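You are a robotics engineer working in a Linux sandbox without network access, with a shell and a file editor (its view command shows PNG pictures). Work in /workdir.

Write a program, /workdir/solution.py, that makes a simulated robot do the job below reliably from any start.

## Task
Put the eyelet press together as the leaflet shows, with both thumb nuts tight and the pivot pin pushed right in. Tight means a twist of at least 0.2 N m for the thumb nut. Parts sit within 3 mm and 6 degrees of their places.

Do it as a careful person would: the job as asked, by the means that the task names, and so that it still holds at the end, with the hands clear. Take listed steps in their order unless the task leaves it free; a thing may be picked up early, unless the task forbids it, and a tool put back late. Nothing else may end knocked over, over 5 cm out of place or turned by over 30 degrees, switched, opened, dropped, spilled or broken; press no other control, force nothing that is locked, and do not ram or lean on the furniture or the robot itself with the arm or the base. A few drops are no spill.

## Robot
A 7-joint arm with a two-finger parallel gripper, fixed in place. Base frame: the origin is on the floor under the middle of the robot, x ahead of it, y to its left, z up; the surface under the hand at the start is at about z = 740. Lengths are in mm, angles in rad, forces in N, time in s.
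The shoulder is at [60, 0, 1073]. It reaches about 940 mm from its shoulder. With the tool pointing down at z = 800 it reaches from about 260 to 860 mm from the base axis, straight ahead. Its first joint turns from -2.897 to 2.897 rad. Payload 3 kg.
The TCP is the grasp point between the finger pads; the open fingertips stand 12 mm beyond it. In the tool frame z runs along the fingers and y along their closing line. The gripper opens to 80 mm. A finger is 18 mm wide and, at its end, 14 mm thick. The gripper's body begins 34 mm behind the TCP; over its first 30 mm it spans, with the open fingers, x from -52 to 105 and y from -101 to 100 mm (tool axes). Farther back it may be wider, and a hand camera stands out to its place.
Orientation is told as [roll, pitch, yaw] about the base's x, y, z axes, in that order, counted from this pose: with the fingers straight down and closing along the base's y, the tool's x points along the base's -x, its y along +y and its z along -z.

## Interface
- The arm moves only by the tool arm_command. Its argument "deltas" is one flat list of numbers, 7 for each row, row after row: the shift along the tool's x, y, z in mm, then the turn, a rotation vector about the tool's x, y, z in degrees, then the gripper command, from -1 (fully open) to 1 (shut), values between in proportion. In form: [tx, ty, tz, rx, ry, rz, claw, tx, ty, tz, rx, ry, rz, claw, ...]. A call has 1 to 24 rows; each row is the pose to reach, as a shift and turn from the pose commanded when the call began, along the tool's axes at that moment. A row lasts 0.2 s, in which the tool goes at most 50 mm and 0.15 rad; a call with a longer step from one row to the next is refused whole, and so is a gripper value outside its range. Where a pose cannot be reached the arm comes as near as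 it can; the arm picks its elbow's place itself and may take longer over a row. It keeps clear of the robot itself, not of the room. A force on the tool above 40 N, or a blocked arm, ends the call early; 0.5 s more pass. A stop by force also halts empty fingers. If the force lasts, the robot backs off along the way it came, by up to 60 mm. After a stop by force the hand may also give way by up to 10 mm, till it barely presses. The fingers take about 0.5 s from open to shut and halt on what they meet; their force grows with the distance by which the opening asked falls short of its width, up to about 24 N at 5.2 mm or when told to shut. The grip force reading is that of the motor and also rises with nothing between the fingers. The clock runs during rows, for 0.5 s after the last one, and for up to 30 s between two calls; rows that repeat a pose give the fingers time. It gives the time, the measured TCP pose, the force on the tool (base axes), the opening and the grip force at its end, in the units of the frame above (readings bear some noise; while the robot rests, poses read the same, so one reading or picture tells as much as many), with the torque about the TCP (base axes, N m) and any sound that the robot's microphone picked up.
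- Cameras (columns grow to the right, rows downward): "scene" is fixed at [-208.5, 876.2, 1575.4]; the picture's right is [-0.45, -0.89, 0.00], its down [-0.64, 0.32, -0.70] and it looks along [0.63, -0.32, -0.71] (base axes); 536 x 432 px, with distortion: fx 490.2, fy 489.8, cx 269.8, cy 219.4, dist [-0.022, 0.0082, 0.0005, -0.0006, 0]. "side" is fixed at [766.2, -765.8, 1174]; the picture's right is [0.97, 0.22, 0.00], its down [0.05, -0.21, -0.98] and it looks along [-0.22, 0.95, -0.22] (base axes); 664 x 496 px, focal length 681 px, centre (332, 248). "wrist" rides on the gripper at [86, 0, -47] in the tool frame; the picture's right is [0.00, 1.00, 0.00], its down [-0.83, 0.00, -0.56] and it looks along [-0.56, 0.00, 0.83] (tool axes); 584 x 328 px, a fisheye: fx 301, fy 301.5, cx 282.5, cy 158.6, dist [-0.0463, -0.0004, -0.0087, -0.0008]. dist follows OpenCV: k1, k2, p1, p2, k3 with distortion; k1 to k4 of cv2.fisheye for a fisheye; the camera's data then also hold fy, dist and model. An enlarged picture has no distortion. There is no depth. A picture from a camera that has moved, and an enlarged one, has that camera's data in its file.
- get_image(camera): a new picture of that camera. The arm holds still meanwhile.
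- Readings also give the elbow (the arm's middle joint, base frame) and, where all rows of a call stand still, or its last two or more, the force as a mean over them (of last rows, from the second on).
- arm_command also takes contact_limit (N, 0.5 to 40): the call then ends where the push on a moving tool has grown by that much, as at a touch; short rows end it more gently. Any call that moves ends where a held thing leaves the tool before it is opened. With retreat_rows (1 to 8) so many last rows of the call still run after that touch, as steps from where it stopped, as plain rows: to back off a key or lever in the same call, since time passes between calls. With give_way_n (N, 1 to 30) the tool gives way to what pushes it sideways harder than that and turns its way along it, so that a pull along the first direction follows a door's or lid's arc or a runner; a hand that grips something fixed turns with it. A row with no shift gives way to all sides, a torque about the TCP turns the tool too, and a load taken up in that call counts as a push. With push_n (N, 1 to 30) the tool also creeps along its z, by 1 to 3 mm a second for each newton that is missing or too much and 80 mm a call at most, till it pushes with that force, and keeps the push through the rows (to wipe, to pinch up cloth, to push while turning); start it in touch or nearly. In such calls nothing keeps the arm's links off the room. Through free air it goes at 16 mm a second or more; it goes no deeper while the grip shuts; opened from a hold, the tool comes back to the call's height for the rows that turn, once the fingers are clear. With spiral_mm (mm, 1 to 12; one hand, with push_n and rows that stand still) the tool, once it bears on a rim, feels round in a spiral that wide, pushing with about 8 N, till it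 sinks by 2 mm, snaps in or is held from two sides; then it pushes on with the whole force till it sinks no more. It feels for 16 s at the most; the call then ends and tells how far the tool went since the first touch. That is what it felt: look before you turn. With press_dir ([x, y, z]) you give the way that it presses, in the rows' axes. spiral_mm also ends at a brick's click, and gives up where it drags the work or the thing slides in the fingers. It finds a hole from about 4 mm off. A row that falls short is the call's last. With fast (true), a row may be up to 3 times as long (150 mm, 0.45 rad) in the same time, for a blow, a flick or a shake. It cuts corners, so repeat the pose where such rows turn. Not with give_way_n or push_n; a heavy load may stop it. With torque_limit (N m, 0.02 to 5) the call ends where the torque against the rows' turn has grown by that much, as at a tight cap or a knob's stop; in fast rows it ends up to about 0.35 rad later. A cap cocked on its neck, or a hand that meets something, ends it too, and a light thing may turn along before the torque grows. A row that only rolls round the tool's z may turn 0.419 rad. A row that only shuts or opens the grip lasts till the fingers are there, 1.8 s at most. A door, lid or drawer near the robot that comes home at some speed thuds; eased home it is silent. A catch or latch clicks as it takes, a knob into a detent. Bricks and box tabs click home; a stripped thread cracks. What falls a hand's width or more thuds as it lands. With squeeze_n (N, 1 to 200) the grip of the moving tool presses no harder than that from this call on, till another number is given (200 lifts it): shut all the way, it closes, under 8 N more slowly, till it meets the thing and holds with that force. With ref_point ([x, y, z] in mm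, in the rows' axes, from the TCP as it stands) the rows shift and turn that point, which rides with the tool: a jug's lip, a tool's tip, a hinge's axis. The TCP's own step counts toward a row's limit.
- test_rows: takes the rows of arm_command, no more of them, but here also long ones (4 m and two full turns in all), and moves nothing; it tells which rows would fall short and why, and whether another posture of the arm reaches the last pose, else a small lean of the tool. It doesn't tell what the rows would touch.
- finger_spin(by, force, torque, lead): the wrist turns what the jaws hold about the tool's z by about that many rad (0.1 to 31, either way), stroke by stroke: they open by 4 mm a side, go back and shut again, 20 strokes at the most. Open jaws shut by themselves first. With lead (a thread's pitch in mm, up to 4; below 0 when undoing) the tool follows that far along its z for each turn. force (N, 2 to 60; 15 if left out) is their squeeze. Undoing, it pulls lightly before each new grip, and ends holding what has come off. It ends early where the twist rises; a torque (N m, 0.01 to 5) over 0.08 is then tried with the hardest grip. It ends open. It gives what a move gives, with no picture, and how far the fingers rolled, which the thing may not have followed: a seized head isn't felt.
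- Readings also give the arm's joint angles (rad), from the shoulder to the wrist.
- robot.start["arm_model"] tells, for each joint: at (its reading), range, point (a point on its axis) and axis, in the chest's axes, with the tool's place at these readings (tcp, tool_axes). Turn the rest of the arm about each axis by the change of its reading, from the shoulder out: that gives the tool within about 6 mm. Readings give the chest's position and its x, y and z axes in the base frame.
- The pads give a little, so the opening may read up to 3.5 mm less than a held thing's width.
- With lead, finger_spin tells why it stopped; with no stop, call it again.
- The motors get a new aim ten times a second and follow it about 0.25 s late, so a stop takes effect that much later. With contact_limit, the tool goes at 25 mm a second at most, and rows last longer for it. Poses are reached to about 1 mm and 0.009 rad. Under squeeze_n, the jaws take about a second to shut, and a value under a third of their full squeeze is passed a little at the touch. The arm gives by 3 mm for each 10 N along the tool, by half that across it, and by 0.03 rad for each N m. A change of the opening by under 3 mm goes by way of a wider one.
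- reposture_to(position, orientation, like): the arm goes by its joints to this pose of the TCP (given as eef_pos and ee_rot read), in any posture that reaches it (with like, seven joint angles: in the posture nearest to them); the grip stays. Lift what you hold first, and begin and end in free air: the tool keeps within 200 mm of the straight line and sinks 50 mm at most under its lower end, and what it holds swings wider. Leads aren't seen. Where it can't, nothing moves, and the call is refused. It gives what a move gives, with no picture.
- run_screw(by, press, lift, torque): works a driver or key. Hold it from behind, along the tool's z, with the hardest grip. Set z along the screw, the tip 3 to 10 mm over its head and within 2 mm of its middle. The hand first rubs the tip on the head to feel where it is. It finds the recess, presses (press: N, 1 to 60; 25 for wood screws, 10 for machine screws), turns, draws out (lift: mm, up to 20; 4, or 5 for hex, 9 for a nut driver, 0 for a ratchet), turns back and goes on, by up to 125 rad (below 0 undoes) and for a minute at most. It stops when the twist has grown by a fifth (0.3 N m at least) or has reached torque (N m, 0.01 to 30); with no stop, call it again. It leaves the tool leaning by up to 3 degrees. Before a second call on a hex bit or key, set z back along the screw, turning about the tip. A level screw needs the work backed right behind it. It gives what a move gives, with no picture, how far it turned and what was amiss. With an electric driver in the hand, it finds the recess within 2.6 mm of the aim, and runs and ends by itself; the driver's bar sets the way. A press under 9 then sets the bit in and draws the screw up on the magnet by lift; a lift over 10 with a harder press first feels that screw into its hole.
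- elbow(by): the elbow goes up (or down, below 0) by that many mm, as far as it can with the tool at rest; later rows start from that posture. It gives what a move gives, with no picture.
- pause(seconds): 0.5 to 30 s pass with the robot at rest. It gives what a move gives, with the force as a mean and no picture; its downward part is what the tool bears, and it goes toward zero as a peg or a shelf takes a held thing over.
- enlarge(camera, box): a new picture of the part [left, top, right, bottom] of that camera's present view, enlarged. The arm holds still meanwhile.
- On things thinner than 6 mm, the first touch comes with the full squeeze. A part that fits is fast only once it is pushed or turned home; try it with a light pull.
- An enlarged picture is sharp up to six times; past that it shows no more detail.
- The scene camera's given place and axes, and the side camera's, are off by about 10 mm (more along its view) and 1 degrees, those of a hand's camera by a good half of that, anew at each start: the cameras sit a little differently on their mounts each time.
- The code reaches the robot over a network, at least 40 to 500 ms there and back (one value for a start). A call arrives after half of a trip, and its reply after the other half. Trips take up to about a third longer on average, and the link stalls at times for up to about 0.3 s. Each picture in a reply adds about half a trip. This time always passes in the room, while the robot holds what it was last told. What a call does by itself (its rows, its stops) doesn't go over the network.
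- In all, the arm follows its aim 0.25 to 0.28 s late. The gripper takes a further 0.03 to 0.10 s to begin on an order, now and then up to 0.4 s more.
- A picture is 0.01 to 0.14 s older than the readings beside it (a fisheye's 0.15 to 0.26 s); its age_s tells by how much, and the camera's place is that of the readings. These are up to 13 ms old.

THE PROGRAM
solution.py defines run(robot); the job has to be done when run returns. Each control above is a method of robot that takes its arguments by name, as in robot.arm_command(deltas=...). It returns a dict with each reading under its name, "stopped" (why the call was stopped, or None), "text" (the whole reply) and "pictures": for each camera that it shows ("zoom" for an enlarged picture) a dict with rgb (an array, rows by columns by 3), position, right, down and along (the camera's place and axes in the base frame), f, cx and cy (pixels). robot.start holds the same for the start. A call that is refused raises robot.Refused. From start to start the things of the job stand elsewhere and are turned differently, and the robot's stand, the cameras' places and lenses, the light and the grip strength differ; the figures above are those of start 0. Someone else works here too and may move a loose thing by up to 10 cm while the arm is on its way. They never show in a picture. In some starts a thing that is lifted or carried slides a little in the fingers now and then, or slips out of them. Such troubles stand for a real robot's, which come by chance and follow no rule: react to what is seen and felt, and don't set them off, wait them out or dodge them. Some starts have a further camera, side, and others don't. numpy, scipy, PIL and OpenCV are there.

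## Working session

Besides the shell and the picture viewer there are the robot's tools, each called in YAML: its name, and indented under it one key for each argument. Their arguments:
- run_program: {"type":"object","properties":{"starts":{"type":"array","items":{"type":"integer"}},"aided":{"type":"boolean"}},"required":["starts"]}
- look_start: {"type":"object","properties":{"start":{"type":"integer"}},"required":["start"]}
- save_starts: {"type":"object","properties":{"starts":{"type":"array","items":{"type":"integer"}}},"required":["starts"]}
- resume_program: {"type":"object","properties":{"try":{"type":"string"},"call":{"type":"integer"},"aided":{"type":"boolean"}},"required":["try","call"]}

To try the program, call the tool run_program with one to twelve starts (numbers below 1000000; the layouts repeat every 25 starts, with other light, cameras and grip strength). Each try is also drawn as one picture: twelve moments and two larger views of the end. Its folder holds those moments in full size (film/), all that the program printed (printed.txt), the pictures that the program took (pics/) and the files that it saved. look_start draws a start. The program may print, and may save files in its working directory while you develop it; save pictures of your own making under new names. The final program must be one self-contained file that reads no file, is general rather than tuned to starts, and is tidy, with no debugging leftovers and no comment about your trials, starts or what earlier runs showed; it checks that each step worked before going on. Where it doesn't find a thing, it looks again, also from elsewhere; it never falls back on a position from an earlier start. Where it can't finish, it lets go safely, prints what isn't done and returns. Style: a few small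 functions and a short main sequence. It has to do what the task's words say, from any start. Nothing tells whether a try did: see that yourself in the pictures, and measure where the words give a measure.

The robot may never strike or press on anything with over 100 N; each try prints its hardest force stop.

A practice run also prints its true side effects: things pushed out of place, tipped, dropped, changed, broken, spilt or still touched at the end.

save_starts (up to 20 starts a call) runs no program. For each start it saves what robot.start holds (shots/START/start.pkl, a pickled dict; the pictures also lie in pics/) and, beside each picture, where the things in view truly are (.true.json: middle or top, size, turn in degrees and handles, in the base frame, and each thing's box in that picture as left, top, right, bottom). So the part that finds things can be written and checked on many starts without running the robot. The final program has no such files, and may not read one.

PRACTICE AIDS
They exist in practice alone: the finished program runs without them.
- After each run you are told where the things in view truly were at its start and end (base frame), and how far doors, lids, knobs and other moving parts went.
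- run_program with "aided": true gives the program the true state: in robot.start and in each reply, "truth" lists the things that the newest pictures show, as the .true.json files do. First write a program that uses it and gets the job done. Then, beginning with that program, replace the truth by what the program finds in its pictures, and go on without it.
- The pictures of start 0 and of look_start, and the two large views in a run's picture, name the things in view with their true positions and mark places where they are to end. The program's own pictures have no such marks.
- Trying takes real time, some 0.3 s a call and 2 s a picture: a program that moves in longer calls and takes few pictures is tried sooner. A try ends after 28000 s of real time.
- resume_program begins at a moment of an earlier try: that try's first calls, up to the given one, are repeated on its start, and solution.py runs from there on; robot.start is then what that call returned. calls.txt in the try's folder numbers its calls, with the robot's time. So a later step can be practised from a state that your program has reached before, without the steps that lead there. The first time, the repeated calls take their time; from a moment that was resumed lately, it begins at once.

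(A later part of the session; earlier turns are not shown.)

```bash
cd /workdir && ls -la && wc -l src/* dev/*.py && ls runs
```

```text
total 5280
drwxr-xr-x  8 agent agent    4096 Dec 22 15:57 .
drwxr-xr-x 22 root  root     4096 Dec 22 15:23 ..
drwxr-xr-x  2 agent agent    4096 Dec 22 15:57 dev
-rw-r--r--  1 agent agent 1648783 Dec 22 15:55 m.png
-rw-r--r--  1 agent agent 1537677 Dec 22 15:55 m2.png
-rw-r--r--  1 agent agent 2139422 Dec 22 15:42 m3.png
-rw-r--r--  1 agent agent     744 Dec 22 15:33 mont.py
drwxr-xr-x  2 agent agent    4096 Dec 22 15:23 pics
drwxr-xr-x 14 agent agent    4096 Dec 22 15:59 runs
drwxr-xr-x 42 agent agent    4096 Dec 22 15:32 shots
-rw-r--r--  1 agent agent   22137 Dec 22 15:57 solution.py
drwxr-xr-x  2 agent agent    4096 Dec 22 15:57 src
drwxr-xr-x  3 agent agent    4096 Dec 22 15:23 start0
-rw-r--r--  1 agent agent     445 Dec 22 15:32 tl.py
-rw-r--r--  1 agent agent     708 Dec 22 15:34 tl2.py
   54 src/a_geometry.py
  106 src/b_shapes.py
   77 src/c_models.py
   79 src/d_vision.py
  108 src/f_arm.py
   39 dev/collect.py
   50 dev/dims.py
   19 dev/dims1.py
   23 dev/dims2.py
   20 dev/dims3.py
   23 dev/dims4.py
   38 dev/dims5.py
   23 dev/dims6.py
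   31 dev/dims7.py
   44 dev/lib0.py
   11 dev/plot.py
    9 dev/show.py
  754 total
003_start15
004_start15
005_start4
006_start4
007_start4
008_start4
009_start0
009_start1
009_start2
009_start3
009_start4
009_start5
```

```bash
cd /workdir && cat src/a_geometry.py src/b_shapes.py src/c_models.py
```

```text
import cv2
import numpy as np
from numpy.linalg import inv, norm
from scipy.spatial.transform import Rotation

# ---------------------------------------------------------------- poses (4 x 4, mm and degrees)

X, Y, Z = np.eye(3)
DOWN = np.diag([-1.0, 1.0, -1.0, 1.0])


def unit(v):
    return v / np.maximum(norm(v, axis=-1, keepdims=True), 1e-12)


def pose(axes=np.eye(3), at=(0, 0, 0)):
    T = np.eye(4)
    T[:3, :3], T[:3, 3] = axes, at
    return T


def shift(x=0.0, y=0.0, z=0.0):
    return pose(at=(x, y, z))


def turn(axis, degrees):
    return pose(cv2.Rodrigues(np.radians(degrees) * np.asarray(axis, float))[0])


def nudge(step):
    """Pose from a shift (mm) and a rotation vector (rad)."""
    return pose(cv2.Rodrigues(np.array(step[3:], float))[0], step[:3])


def rotvec(T):
    return Rotation.from_matrix(T[:3, :3]).as_rotvec()


def apply(T, points):
    return np.asarray(points, float) @ T[:3, :3].T + T[:3, 3]


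def heading(v):
    return np.degrees(np.arctan2(v[1], v[0]))


def angle(a, b):
    return np.degrees(np.arccos(np.clip(unit(a) @ unit(b), -1, 1)))


def between(A, B, share):
    D = inv(A) @ B
    return A @ nudge(share * np.r_[D[:3, 3], rotvec(D)])


# ---------------------------------------------------------------- shapes, made of convex solids

def circle(r, z, x=0.0, n=36):
    a = np.arange(n) * 2 * np.pi / n
    return np.c_[x + r * np.cos(a), r * np.sin(a), np.full(n, z)]


def oblong(x0, x1, half, z, corner=0.0, n=2):
    """Level outline whose corners are sharp, cut off (n = 2) or round."""
    mids = [(x1 - corner, half - corner), (x0 + corner, half - corner),
            (x0 + corner, corner - half), (x1 - corner, corner - half)]
    return np.array([(x + corner * np.cos(a), y + corner * np.sin(a), z) for k, (x, y) in enumerate(mids)
                     for a in np.pi / 2 * (k + np.linspace(0, 1, n if corner else 1))])


class Solid:
    """The convex body between two outlines, with its faces and edges."""

    def __init__(self, a, b, paint, bevel=0.5):
        self.corners, self.paint, self.bevel = np.r_[a, b], paint, bevel
        a1, b1 = np.roll(a, -1, 0), np.roll(b, -1, 0)
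        ends = [np.cross(c - c.mean(0), c1 - c.mean(0)).sum(0) for c, c1 in ((a, a1), (b, b1))]
        n, on = unit(np.r_[np.cross(a1 - a + b1 - b, b - a), ends]), np.r_[a, a[:1], b[:1]]
        n *= np.sign(np.sum(n * (on - self.corners.mean(0)), 1))[:, None]
        self.normals, self.offsets = n, np.sum(n * on, 1)
        side, foot, top = n[:-2], np.tile(n[-2], (len(a), 1)), np.tile(n[-1], (len(a), 1))
        self.edges = np.r_[np.c_[a, a1, side, foot], np.c_[b, b1, side, top], np.c_[a, b, side, np.roll(side, 1, 0)]]

    def distance(self, points):
        return (points @ self.normals.T - self.offsets).max(1)

    def hides(self, points, eye):
        out = points @ self.normals.T - self.offsets + 0.15
        rate = (eye - points) @ self.normals.T
        cross = -out / np.where(np.abs(rate) < 1e-9, 1e-9, rate)
        return np.where(rate < 0, cross, 0).max(1) < np.where(rate < 0, 1, cross).min(1)


def slab(x0, x1, half, z0, z1, paint, corner=0.0, n=2, bevel=0.5):
    return [Solid(oblong(x0, x1, half, z0, corner, n), oblong(x0, x1, half, z1, corner, n), paint, bevel)]


def lathe(profile, paint, at=np.eye(4), bevel=0.3):
    """Solids of revolution about z through a list of (radius, height)."""
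    rings = [apply(at, circle(r, z)) for r, z in profile]
    return [Solid(a, b, paint, bevel) for a, b in zip(rings, rings[1:])]


def plate(outline, y0, y1, paint, bevel=0.4):
    """An outline of (x, z), drawn out along y."""
    x, z = np.transpose(outline)
    return [Solid(np.c_[x, 0 * x + y0, z], np.c_[x, 0 * x + y1, z], paint, bevel)]


def moved(solids, T):
    return [Solid(*np.split(apply(T, s.corners), 2), s.paint, s.bevel) for s in solids]


def rim(r, at):
    """Edges of a circle on a flat face, such as the mouth of a hole."""
    ring = apply(at, circle(r, 0, n=20))
    return np.c_[ring, np.roll(ring, -1, 0), np.tile(at[:3, 2], (len(ring), 2))]


class Shape:
    """Solids and rims, with points spread along their edges."""

    def __init__(self, solids, rims=(), spacing=2.0):
        self.solids, self.corners = solids, np.concatenate([s.corners for s in solids])
        self.middle = (self.corners.min(0) + self.corners.max(0)) / 2
        groups = [s.edges for s in solids] + list(rims)
        edges = np.concatenate(groups)
        owner = np.repeat(np.arange(len(groups)), [len(g) for g in groups])
        length = norm(edges[:, 3:6] - edges[:, :3], axis=1)
        count = np.maximum(1, length / spacing + 0.437).astype(int)
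        share = np.concatenate([(np.arange(c) + 0.5) / c for c in count])[:, None]
        edges, owner = np.repeat(edges, count, 0), np.repeat(owner, count)
        self.points = edges[:, :3] * (1 - share) + edges[:, 3:6] * share
        self.along, self.n1, self.n2 = unit(edges[:, 3:6] - edges[:, :3]), edges[:, 6:9], edges[:, 9:]
        self.owner, self.is_rim = owner, owner >= len(solids)
        self.weight = np.where(self.is_rim, 1, np.minimum(1, np.repeat(length / count, count) / spacing))
        self.bevel = np.array([s.bevel for s in solids] + [0] * len(rims))[owner]
        covered = [self.distance(self.points + 0.1 * n - 0.05 * unit(self.n1 + self.n2)) < 0 for n in (self.n1, self.n2)]
        self.seam = (covered[0] | covered[1]) & ~self.is_rim
        self.sharp = (np.sum(self.n1 * self.n2, 1) < 0.6) | self.is_rim

    def distance(self, points):
        return np.min([s.distance(points) for s in self.solids], 0)

    def hides(self, points, eye):
        return np.any([s.hides(points, eye) for s in self.solids], 0)

    def edges_seen(self, eye):
        """Indices and places of the edge points that show from the eye."""
        ray = unit(eye - self.points)
        f1, f2 = np.sum(ray * self.n1, 1), np.sum(ray * self.n2, 1)
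        outline = f1 * f2 < 0
        i = np.flatnonzero((outline | self.sharp & (np.minimum(f1, f2) > 0.08)) & ~self.seam)
        i = i[~self.hides(self.points[i], eye)]
        both, bevel = self.n1[i] + self.n2[i], self.bevel[i, None]
        out = unit(np.cross(ray[i], self.along[i]))
        out = np.where(outline[i, None], out * np.sign(np.sum(out * both, 1))[:, None], unit(both))
        core = self.points[i] - bevel * both / (1 + np.sum(self.n1[i] * self.n2[i], 1))[:, None]
        return i, core + bevel * out


# ---------------------------------------------------------------- the parts, the trays and the hand

STUDS, BOSS, PIVOT = (31.5, 86.5), -65.5, (-39.2, 60.5)
FLOOR, STUD_TOP, PITCH = 4.0, 123.2, 1.25
MOUNT = pose(np.c_[Y, unit(np.array([-0.827, 0, -0.5622])), unit(np.array([-0.5622, 0, 0.827]))], (85.8, 0, -46.5))


def base_shape():
    studs = [s for x in STUDS for s in lathe([(3.9, 17), (3.9, STUD_TOP - 1), (3, STUD_TOP)], "steel", shift(x))]
    return Shape(slab(-107.5, 107.5, 42.5, 1, 17, "green", 14, 6, 1.0) + studs
                 + lathe([(17, 17), (15.1, 33.8)], "green", shift(BOSS)), [rim(4.2, shift(BOSS, 0, 33.8))], 2.5)


def head_shape():
    cheek = [(-56.5, 51.2), (-16.5, 51.2), (-16.5, 62.2), (-27.5, 72), (-49.5, 72), (-56.5, 64)]
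    solids = (slab(-94.5, 94.5, 17, 0, 25.8, "green", 6.2) + slab(-56.5, -16.5, 13, 25.8, 51.2, "green")
              + plate(cheek, 5.3, 13, "green") + plate(cheek, -13, -5.3, "green")
              + lathe([(8.7, 25.8), (8.2, 30)], "steel", shift(-74.5)))
    bores = [rim(3.15, shift(PIVOT[0], 13 * s, PIVOT[1]) @ turn(X, -90 * s)) for s in (-1, 1)]
    return Shape(solids, bores + [rim(4.4, shift(x, 0, 25.8)) for x in (22.5, 77.5)] + [rim(7, shift(-74.5, 0, 30))])


def lever_shape():
    handle = lathe([(8.8, 43), (10.3, 46), (10.3, 95.5), (9.3, 97.6), (7, 98.7)], "red", HANDLE)
    solids = (slab(-13.1, 18.8, 4.95, 0, 30, "steel") + handle
              + plate([(-13.1, 14), (-13.1, 30), (-42.6, 20.8), (-42.6, 14)], -4.55, 4.55, "steel")
              + plate([(-3.6, 30), (11, 30), (19.4, 80), (6.8, 80)], -4, 4, "steel"))
    return Shape(solids, [rim(3.6, shift(0, 4.95 * s, 13.2) @ turn(X, -90 * s)) for s in (-1, 1)])


def tray_shape(half, fittings):
    walls = [s for side in (0, 180) for s in moved(
        moved(slab(6 - half, half - 6, 1.7, 0, 12, "cream"), shift(0, 118.3))
        + slab(half - 3.4, half, 114, 0, 12, "cream"), turn(Z, side))]
    blocks = [s for x, y, a, b, top in fittings for s in moved(slab(-a, a, b, FLOOR, top, "cream"), shift(x, y))]
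    return Shape(slab(2 - half, half - 2, 118, 0, FLOOR, "cream", 5) + walls + blocks, spacing=4)


def hand_shape(opening, whole=True):
    """The fingers and, if whole, the gripper's body with its cameras and the wrist."""
    knuckle = oblong(-10.5, 10.5, 6, -26) + 20.5 * Y
    finger = (plate([(-9, -6), (9, -6), (9, 9), (6, 12), (-6, 12), (-9, 9)], 0, 14, "black")
              + [Solid(oblong(-9, 9, 3.5, -6) + 10.5 * Y, knuckle, "white"), Solid(knuckle, knuckle - 9 * Z, "white")])
    solids = [s for side in (0, 180) for s in moved(finger, turn(Z, side) @ shift(0, opening / 2))]
    if whole:
        solids += (plate([(-19, -34), (19, -34), (30, -100), (-30, -100)], -102, 102, "white")
                   + slab(-52, -24, 21, -86, -43, "black") + moved(slab(-16, 16, 16, -28, 0, "black"), MOUNT)
                   + plate([(25, -92), (85, -58), (92, -70), (32, -104)], -8, 8, "black")
                   + slab(-48, 48, 48, -270, -100, "white", 28) + slab(-30, 30, 90, -150, -100, "white"))
    return Shape(solids, spacing=5)


HANDLE = shift(3.7, 0, 30) @ turn(Y, 10.7)
NUT = Shape(lathe([(12.95, 4.7), (12.95, 16.1)], "brass", bevel=0.6) + lathe([(8, 0), (8, 4.7)], "brass"),
            [rim(4.5, shift(z=16.1))], 1)
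SHAPES = {
    "base": base_shape(),
    "head": head_shape(),
    "column": Shape(slab(-44.5, 44.5, 17, 0, 55, "green", 5.1), [rim(4.45, shift(x, 0, 55)) for x in (-27.5, 27.5)]),
    "gauge": Shape(slab(-71.1, 71.1, 17, 0, 6, "black", 3.4) + slab(-71.1, -64.2, 14, 6, 33.5, "black"),
                   [rim(4.5, shift(x, 0, 6)) for x in (-1, 54)]),
    "lever": lever_shape(),
    "nut 1": NUT,
    "nut 2": NUT,
    "ram": Shape(lathe([(13, 0), (13, 11)], "black", bevel=0.8)
                 + lathe([(3.2, -65), (6, -56.5), (6, 0)], "steel"), spacing=1.5),
    "pin": Shape(lathe([(7.95, 0), (7.95, 15.8)], "black", bevel=1.2)
                 + lathe([(1.8, -30.1), (3, -28.5), (3, 0)], "steel"), spacing=1),
    "die": Shape(lathe([(9.95, 12.1), (9.95, 25)], "steel", bevel=0.8) + lathe([(3, 0), (4, 1.5), (4, 12.1)], "steel"),
                 [rim(7.5, shift(z=25)), rim(2.05, shift(z=29))], 1),
    "spring": Shape(lathe([(11.65, 0), (11.65, 21.6)], "steel", bevel=1.0), [rim(9.5, shift(z=21.6))], 1),
    "narrow tray": tray_shape(110, [(-65, 75, 10.5, 10.5, 44), (-65, -75, 9, 9, 20), (-65, 0, 7, 7, 12),
                                    (43, 82.5, 20, 1.5, 12), (43, 67.5, 20, 1.5, 12), (36, -13, 9.5, 7, 6.5)]),
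    "wide tray": tray_shape(125, [(-50, -75, 3, 20, 12), (40, -75, 3, 20, 12)]),
}
```

```bash
cd /workdir && cat src/d_vision.py src/f_arm.py dev/collect.py
```

```text
# ---------------------------------------------------------------- pictures, and fitting shapes to their edges

class View:
    """An enlarged picture of the hand camera and the tool pose that it was taken from."""

    def __init__(self, picture, tool, mount, opening=80.0):
        self.rgb, self.tool, self.mount, self.opening = picture["rgb"], tool, mount, opening
        self.f, self.centre = picture["f"], np.array([picture["cx"], picture["cy"]]) - 0.5
        self.size = np.array(self.rgb.shape[1::-1])
        r, g, b = np.log(cv2.GaussianBlur(self.rgb.astype(np.float32), (0, 0), 0.8) + 40).transpose(2, 0, 1)
        self.tone = np.dstack([(r + g + b) / 3, 2.5 * (r - g), 2.0 * (g - b)])
        self.screens = []

    @property
    def camera(self):
        return self.tool @ self.mount

    def project(self, points):
        p = apply(inv(self.camera), points)
        return self.f * p[..., :2] / np.maximum(p[..., 2:], 1) + self.centre

    def on_level(self, pixels, z):
        """Where the rays through these pixels meet the height z."""
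        flat = (np.asarray(pixels, float) - self.centre) / self.f
        ray = np.concatenate([flat, np.ones_like(flat[..., :1])], -1) @ self.camera[:3, :3].T
        return self.camera[:3, 3] + ray * (z - self.camera[2, 3]) / np.minimum(ray[..., 2:], -1e-3)

    def shows(self, points):
        px = self.project(points)
        seen = np.all((px > 3) & (px < self.size - 4), 1)
        for shape, T in self.screens:
            seen &= ~shape.hides(apply(inv(T), points), apply(inv(T), self.camera[:3, 3]))
        return seen

    def edges(self, shape, T):
        """The shape's edge points in sight: indices, places in the shape, pixels and directions across."""
        i, local = shape.edges_seen(apply(inv(T), self.camera[:3, 3]))
        seen = self.shows(apply(T, local))
        i, local = i[seen], local[seen]
        px = self.project(apply(T, local))
        along = unit(self.project(apply(T, local + 0.1 * shape.along[i])) - px)
        return i, local, px, along[:, ::-1] * (1, -1)


def sample(image, px):
    px = px.astype(np.float32)
    return cv2.remap(image, px[..., 0], px[..., 1], cv2.INTER_LINEAR, borderMode=cv2.BORDER_REPLICATE)


def nearest_edges(view, px, across, reach):
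    """How far across from each pixel a like-running edge lies, and how clear that edge is (0 to 1)."""
    steps = np.arange(-int(reach) - 3, int(reach) + 4.0)
    line, along = px[:, None] + steps[:, None] * across[:, None], (across[:, ::-1] * (1, -1))[:, None]
    left, mid, right = (sample(view.tone, line + k * along) for k in (-2, 0, 2))
    mean = (left + mid + right) / 3
    slope = norm(mean[:, 2:] - mean[:, :-2], axis=2) / 2
    askew = norm(right - left, axis=2)[:, 2:-2] / 4
    a, b, c = slope[:, :-2], slope[:, 1:-1], slope[:, 2:]
    strength = np.maximum(b - 1.5 * askew - 0.004, 0) * ((b >= a) & (b > c))
    clear = strength / (strength + 0.025)
    k = np.argmax(clear * np.exp(-1.2 * (steps[2:-2] / reach) ** 2), 1)
    a, b, c, clear = (v[np.arange(len(k)), k] for v in (a, b, c, clear))
    return steps[2:-2][k] + np.clip((c - a) / np.maximum(2 * (2 * b - a - c), 1e-9), -0.5, 0.5), clear


def edge_errors(shape, T, view, reach):
    """Misfit of each edge point (mm), its clearness and weight, and its slopes by the pose and by the mount."""
    i, local, px, across = view.edges(shape, T)
    if len(i) == 0:
        return np.zeros(0), np.zeros(0), np.zeros(0), np.zeros((0, 12))
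    seen_from = inv(view.camera) @ T
    p = apply(seen_from, local)
    scale = p[:, 2] / view.f
    offset, clear = nearest_edges(view, px, across, np.clip(reach / np.median(scale), 2.5, 60))
    n = np.c_[across, -np.sum(across * p[:, :2], 1) / p[:, 2]]
    m = n @ seen_from[:3, :3]
    return offset * scale, clear, shape.weight[i], np.c_[m, np.cross(local, m), -n, -np.cross(p, n)]


# ---------------------------------------------------------------- the arm

class Trouble(Exception):
    """A step did not work."""


class Arm:
    """Moves the tool and keeps track of the pose that was commanded."""

    def __init__(self, robot):
        self.robot, self.reading, self.claw = robot, robot.start, -1.0
        self.aim = self.tool
        model = robot.start["arm_model"]
        self.zero, self.limits = np.array(model["at"]), np.array(model["range"]).T
        self.axes, self.pivots = unit(np.array(model["axis"])), np.array(model["point"])
        self.chest = pose(np.transpose(robot.start["chest axes"]), robot.start["chest position"])
        self.flange = pose(Rotation.from_matrix(np.transpose(model["tool_axes"])).as_matrix(), model["tcp"])
        self.shoulder = apply(self.chest, self.pivots[0])

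    @property
    def tool(self):
        return pose(Rotation.from_euler("xyz", self.reading["ee_rot"]).as_matrix(), self.reading["eef_pos"]) @ DOWN

    @property
    def joints(self):
        return np.array(self.reading["joint angles"])

    @property
    def opening(self):
        return self.reading["grip_width"]

    @property
    def force(self):
        return np.array(self.reading["wrist_force"])

    def forward(self, q):
        """Tool poses and Jacobians for rows of joint angles."""
        R, p = np.tile(self.chest[:3, :3], (len(q), 1, 1)), np.tile(self.chest[:3, 3], (len(q), 1))
        axes, pivots = [], []
        for axis, pivot, a in zip(self.axes, self.pivots, (q - self.zero).T[:, :, None, None]):
            axes.append(R @ axis)
            pivots.append(R @ pivot + p)
            K = np.cross(np.eye(3), axis)
            R = R @ (np.eye(3) + np.sin(a) * K + (1 - np.cos(a)) * (K @ K))
            p = pivots[-1] - R @ pivot
        T = np.tile(np.eye(4), (len(q), 1, 1))
        T[:, :3, :3], T[:, :3, 3] = R, p
        T = T @ self.flange
        return T, np.concatenate([np.cross(axes, T[:, :3, 3] - pivots) / 300, axes], 2).transpose(1, 2, 0)

    def postures(self, tools, like=None):
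        """Elbow-up joint angles for each tool pose, well inside the joints' ranges; NaN where there are none."""
        tools = np.array(tools)
        if like is None:
            out = np.arctan2(*(tools[:, :2, 3] - 200 * tools[:, :2, 2] - self.shoulder[:2]).T[::-1])
            yaw = np.arctan2(-tools[:, 1, 0] - tools[:, 0, 1], tools[:, 1, 1] - tools[:, 0, 0])
            middle = self.limits[:, 6].mean()
            like = np.tile([0, 0.4, 0, 1.7, 0, 0.9, 0], (len(tools), 1))
            like[:, 0], like[:, 6] = out, (out - yaw - middle + np.pi) % (2 * np.pi) - np.pi + middle
        q = np.broadcast_to(like, (len(tools), 7)).copy()
        low, high = self.limits + [[0.1], [-0.1]]
        low[3] = 0.62
        for k in range(40):
            T, J = self.forward(q)
            twist = Rotation.from_matrix(tools[:, :3, :3] @ T[:, :3, :3].transpose(0, 2, 1)).as_rotvec()
            error = np.c_[(tools[:, :3, 3] - T[:, :3, 3]) / 300, twist]
            ease = np.zeros_like(q)
            ease[:, 2] = -0.4 * q[:, 2] * (k < 28)
            rest = error[..., None] - J @ ease[..., None]
            Jt = J.transpose(0, 2, 1)
            step = ease + (Jt @ np.linalg.solve(J @ Jt + 1e-3 * np.eye(6), rest))[..., 0]
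            q = np.clip(q + step / np.maximum(1, norm(step, axis=1, keepdims=True) / 0.5), low, high)
        q[norm(error, axis=1) > 1e-3] = np.nan
        return q

    def swing(self, T, q):
        """Goes by the joints."""
        orientation = Rotation.from_matrix((T @ DOWN)[:3, :3]).as_euler("xyz")
        self.reading = self.robot.reposture_to(position=T[:3, 3].tolist(), orientation=orientation.tolist(),
                                               like=q.tolist())
        self.note(T)

    def note(self, T):
        short = self.reading["stopped"] or "out of reach" in self.reading["text"]
        self.aim = self.tool if short else T
        return not short

    def rows(self, poses, **options):
        """Runs through the poses; tells whether it got to the last."""
        for k in range(0, len(poses), 24):
            steps = [inv(self.aim) @ T for T in poses[k:k + 24]]
            deltas = [float(v) for D in steps for v in (*D[:3, 3], *np.degrees(rotvec(D)), self.claw)]
            self.reading = self.robot.arm_command(deltas=deltas, **options)
            if not self.note(poses[k:k + 24][-1]):
                return False
        return True

    def line(self, T, step=25.0, rest=0, **options):
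        """Goes straight to T, by so many mm a row."""
        D = inv(self.aim) @ T
        n = int(max(norm(D[:3, 3]) / step, norm(rotvec(D)) / 0.1)) + 1
        return self.rows([between(self.aim, T, (k + 1) / n) for k in range(n)] + [T] * rest, **options)

    def grip(self, opening, **options):
        self.claw = 1 - opening / 40
        self.rows([self.aim] * 2, **options)

import pickle,time
class Spy:
    def __init__(s,robot): s.r=robot;s.start=robot.start;s.Refused=robot.Refused;s.log=[];s.tag=''
    def __getattr__(s,n):
        def f(**k):
            t=time.time();r=getattr(s.r,n)(**k);s.log.append((n,k,r,time.time()-t,s.tag));return r
        return f
def fish(P,w):
    r=np.hypot(P[0],P[1]);th=np.arctan2(r,P[2]);k=w['dist']
    d=th*(1+k[0]*th**2+k[1]*th**4+k[2]*th**6+k[3]*th**8)/max(r,1e-9)
    return np.array([w['f']*P[0]*d+w['cx'],w['fy']*P[1]*d+w['cy']])
def run(robot):
    robot=Spy(robot);a=Arm(robot);w=robot.start['pictures']['wrist'];f=open('out.txt','w')
    tr={t['name']:t for t in robot.start['truth'][::-1]}
    def zoom(P,half):
        Pc=apply(inv(a.tool@MOUNT),P);u=fish(Pc,w);h=max(half/np.linalg.norm(Pc)*301,26)
        b=[max(0,u[0]-h),max(0,u[1]-h),min(584,u[0]+h),min(328,u[1]+h)]
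        try: robot.enlarge(camera='wrist',box=[int(x) for x in b])
        except robot.Refused as e: print(e,file=f)
    def go(T):
        q=a.postures([T])[0]
        if np.isnan(q[0]): print('no ik',file=f);return False
        t=a.reading['time_s'];a.swing(T,q);print(q.round(2),a.joints.round(2),(a.tool-T)[:3,3].round(1),round(a.reading['time_s']-t,1),round(robot.log[-1][3],1),file=f);return True
    try:
        s=robot.start['pictures']['scene'];c=s['position']+s['along']*(760-s['position'][2])/s['along'][2]
        azs=heading(c)+np.array([-38,-19,0,19,38])
        for az in azs:
            go(turn(Z,az)@shift(660,0,1100)@turn(Y,22)@DOWN);robot.tag='survey'
            robot.enlarge(camera='wrist',box=[118,0,446,328])
            for n in ('lower die','return spring'):
                if np.argmin(abs(azs-heading(tr[n]['centre'])))==list(azs).index(az): robot.tag=n;zoom(tr[n]['centre'],30)
        B=np.array(tr['press base']['centre']);B[2]=785
        for yaw,pitch in ((-90,5),(0,-15),(90,5)):
            R=turn(Z,heading(B)+yaw)@turn(Y,pitch)@DOWN
            go(shift(*B)@R@pose(MOUNT[:3,:3])@shift(z=-330 if pitch>0 else -380)@inv(MOUNT));a.rows([a.aim]);robot.tag='base';zoom(B,125)
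        robot.tag='fingers'
        robot.enlarge(camera='wrist',box=[95,208,215,328]);robot.enlarge(camera='wrist',box=[350,208,470,328])
        a.grip(24);robot.enlarge(camera='wrist',box=[182,128,382,328])
    finally: pickle.dump((robot.start,robot.log),open('log.pkl','wb'))
```

```bash
cd /workdir && cat dev/dims.py dev/show.py dev/plot.py mont.py tl2.py
```

```text
import pickle,sys
for f in ('a_geometry','b_shapes','d_vision'): exec(open(f'/workdir/src/{f}.py').read())
sys.path.insert(0,'/workdir')
from mont import mont
np.set_printoptions(precision=2,suppress=True,linewidth=150)
def tool_of(r): return pose(Rotation.from_euler('xyz',r['ee_rot']).as_matrix(),r['eef_pos'])@DOWN
M0=pose(np.c_[[0,1,0],unit(np.array([-.827,0,-.5622])),unit(np.array([-.5622,0,.827]))],[85.8,0,-46.5])
def load(fn,mount):
    st,log=pickle.load(open(fn,'rb'));V={}
    for i,l in enumerate(log):
        if 'eef_pos' in l[2]: r=l[2]
        if l[0]=='enlarge' and l[1]['camera']=='wrist': V.setdefault(l[4],[]).append(View(p:=l[2]['pictures']['zoom'],pose(Rotation.from_matrix(np.c_[p['right'],p['down'],p['along']]).as_matrix(),p['position'])@inv(M0),mount,r['grip_width']))
    return st,V
def overlay(v,shape,T,up=1,crop=False):
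    im=cv2.resize(v.rgb[...,::-1].copy(),None,fx=up,fy=up,interpolation=cv2.INTER_CUBIC)
    i,l,px,ac=v.edges(shape,T);px=(px+.5)*up-.5
    for p in px: cv2.circle(im,tuple((p*16).astype(int)),10,(255,0,255),-1,cv2.LINE_AA,4)
    if crop and len(px):
        c=(px.min(0)+px.max(0))/2;h=(px.max(0)-px.min(0)).max()/2+15;s=crop/(2*h)
        im=cv2.warpAffine(v.rgb[...,::-1].copy(),np.array([[s,0,crop/2-s*c[0]],[0,s,crop/2-s*c[1]]]),(crop,crop),flags=cv2.INTER_CUBIC)
        for p in px: cv2.circle(im,tuple((((p-c)*s+crop/2)*16).astype(int)),10,(255,0,255),-1,cv2.LINE_AA,4)
    return im
def joint(items,mount,fitmount,reaches=(6,5,4,3,2,2,1.5,1,1,.7,.7,.7)):
    # items: dict(make, dims, T, views, sig)
    for reach in reaches:
        n=6+sum(6+len(it['dims']) for it in items);H=np.zeros((n,n));g=np.zeros(n);o=6;rows=[]
        for it in items:
            d=it['dims'];keys=list(d);S=it['make'](**d);Sp=[it['make'](**{**d,k:d[k]+1e-4}) for k in keys]
            for v in it['views']:
                e,c,w,J=edge_errors(S,it['T'],v,reach);i=v.edges(S,it['T'])[0]
                A=np.zeros((len(e),n));A[:,:6]=J[:,6:];A[:,o:o+6]=J[:,:6]
                for k,s in enumerate(Sp): A[:,o+6+k]=np.sum((s.points[i]-S.points[i])/1e-4*J[:,:3],1)
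                rows.append((A,e,c*w,it,v))
            H[o:o+6,o:o+6]+=np.diag(.02/np.array(it['sig'])**2);
            for k in range(len(keys)): H[o+6+k,o+6+k]+=1
            o+=6+len(keys)
        H[:6,:6]+=np.eye(6)*(1e-3 if fitmount else 1e14)
        A,e,w=[np.concatenate([r[k] for r in rows]) for k in range(3)];x=np.zeros(n)
        for _ in range(5):
            ww=w/(1+((e-A@x)/(reach/3))**2)**2
            x=np.linalg.solve(H+A.T@(A*ww[:,None]),A.T@(ww*e))
        mount[:]=mount@nudge(x[:6]);o=6
        for it in items:
            it['T']=it['T']@nudge(x[o:o+6])
            for k,key in enumerate(it['dims']): it['dims'][key]+=x[o+6+k]
            o+=6+len(it['dims'])
    for it in items:
        print(it['make'].__name__,it['T'][:3,3],np.degrees(Rotation.from_matrix(it['T'][:3,:3]).as_euler('xyz')),{k:round(float(v),2) for k,v in it['dims'].items()})
        print('   med err',np.array([np.median(np.abs(r[1][r[2]>.2])) for r in rows if r[3] is it]))
    D=inv(M0)@mount;print('mount',D[:3,3],np.degrees(rotvec(D)))
import sys,pickle,numpy as np,cv2
sys.path.insert(0,'/workdir')
from mont import mont
st,log=pickle.load(open(sys.argv[1],'rb'))
ims=[];lab=[]
for i,l in enumerate(log):
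    if l[0]=='enlarge' and any(t in l[4] for t in sys.argv[4:]):
        ims.append(l[2]['pictures']['zoom']['rgb'][...,::-1]);lab.append(f'{i} {l[4]}')
mont(ims,5,sys.argv[2],float(sys.argv[3]),lab)
import numpy as np,cv2
def plot(series,out,W=1500,h=150):
    im=np.full((h*len(series),W,3),255,np.uint8)
    for k,(name,ys) in enumerate(series):
        lo=min(np.min(y) for y in ys);hi=max(np.max(y) for y in ys)+1e-9
        for y,c in zip(ys,[(0,0,220),(200,0,0),(0,150,0)]):
            p=np.c_[np.linspace(10,W-10,len(y)),k*h+h-8-(np.array(y)-lo)/(hi-lo)*(h-16)].astype(np.int32)
            cv2.polylines(im,[p],False,c)
            for q in p: cv2.circle(im,tuple(int(x) for x in q),2,c,-1)
        cv2.putText(im,f'{name} {lo:.2f}..{hi:.2f}',(5,k*h+15),0,.5,(0,0,0));cv2.line(im,(0,k*h),(W,k*h),(0,0,0))
    cv2.imwrite(out,im)
import sys,cv2,numpy as np
def mont(ims,cols,out,scale=1,labels=None):
    ims=[cv2.imread(i) if isinstance(i,str) else i for i in ims]
    ims=[cv2.resize(i,None,fx=scale,fy=scale,interpolation=cv2.INTER_AREA if scale<1 else cv2.INTER_CUBIC) for i in ims]
    h=max(i.shape[0] for i in ims);w=max(i.shape[1] for i in ims)
    rows=(len(ims)+cols-1)//cols
    M=np.zeros((rows*h,cols*w,3),np.uint8)
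    for k,i in enumerate(ims):
        r,c=divmod(k,cols);M[r*h:r*h+i.shape[0],c*w:c*w+i.shape[1]]=i
        if labels: cv2.putText(M,str(labels[k]),(c*w+4,r*h+16),0,0.5,(0,255,255),1)
    cv2.imwrite(out,M)
if __name__=='__main__':
    mont(sys.argv[4:],int(sys.argv[2]),sys.argv[1],float(sys.argv[3]),[a.split('/')[-1] for a in sys.argv[4:]])
import json,glob,pickle,sys,numpy as np
def truth(s):
    T={}
    for c in ('scene','side','wrist'):
        try: th=json.load(open(f'shots/{s}/pics/000_{c}.true.json'))['things']
        except: continue
        for t in th: T[(t['name'],tuple(t['centre']))]=t
    return list(T.values())
if __name__=='__main__':
  names=sorted({t['name'] for s in range(25) for t in truth(s)})
  for n in names:
    print('==',n)
    out=[]
    for s in range(25):
        for t in truth(s):
            if t['name']==n: 
                c=t['centre'];sz=t['size'];out.append(f"{s}:r{np.hypot(*c[:2]):.0f} az{np.degrees(np.arctan2(c[1],c[0])):.0f} z{c[2]:.0f} y{t['yaw']:.0f} t{t['tilt']}")
    print(sz,' | '.join(out))
```

```bash
cd /workdir && python dev/show.py runs/009_start0/log.pkl m.png 0.66 survey die spring base fingers; cat runs/009_start0/out.txt
```

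```text
[0.14 0.42 0.   1.37 0.   1.74 0.01] [ 0.15  0.42 -0.02  1.37  0.01  1.74  0.01] [-0.3 -0.5  0.1] 2.5 2.9
[0.5  0.44 0.   1.33 0.01 1.75 0.04] [0.49 0.44 0.02 1.34 0.01 1.75 0.05] [-0.4  0.6  0. ] 1.7 2.5
[0.86 0.5  0.   1.25 0.02 1.78 0.06] [0.83 0.49 0.03 1.26 0.01 1.77 0.07] [-0.9  0.4 -0.5] 2.0 1.2
[1.2  0.57 0.   1.13 0.03 1.82 0.08] [1.18 0.57 0.04 1.13 0.01 1.82 0.09] [-0.4  0.6 -0.1] 1.9 1.6
[1.54 0.68 0.   0.95 0.03 1.89 0.08] [1.51 0.68 0.04 0.96 0.01 1.89 0.1 ] [-0.8 -0.3  0.3] 1.7 2.5
[0.96 0.4  0.   1.66 0.1  1.07 1.69] [0.96 0.4  0.01 1.66 0.1  1.07 1.69] [ 0.  -0.1  0.3] 3.2 2.3
[ 0.9  -0.27 -0.    2.62 -0.05  0.53  0.13] [ 0.87 -0.27  0.03  2.62 -0.04  0.53  0.13] [-0.4 -0.4  0.4] 3.2 2.1
[ 0.77  0.37 -0.    1.7  -0.1   1.07 -1.56] [ 0.77  0.37  0.    1.7  -0.1   1.07 -1.56] [-0.3  0.3 -0.2] 3.3 2.1
```

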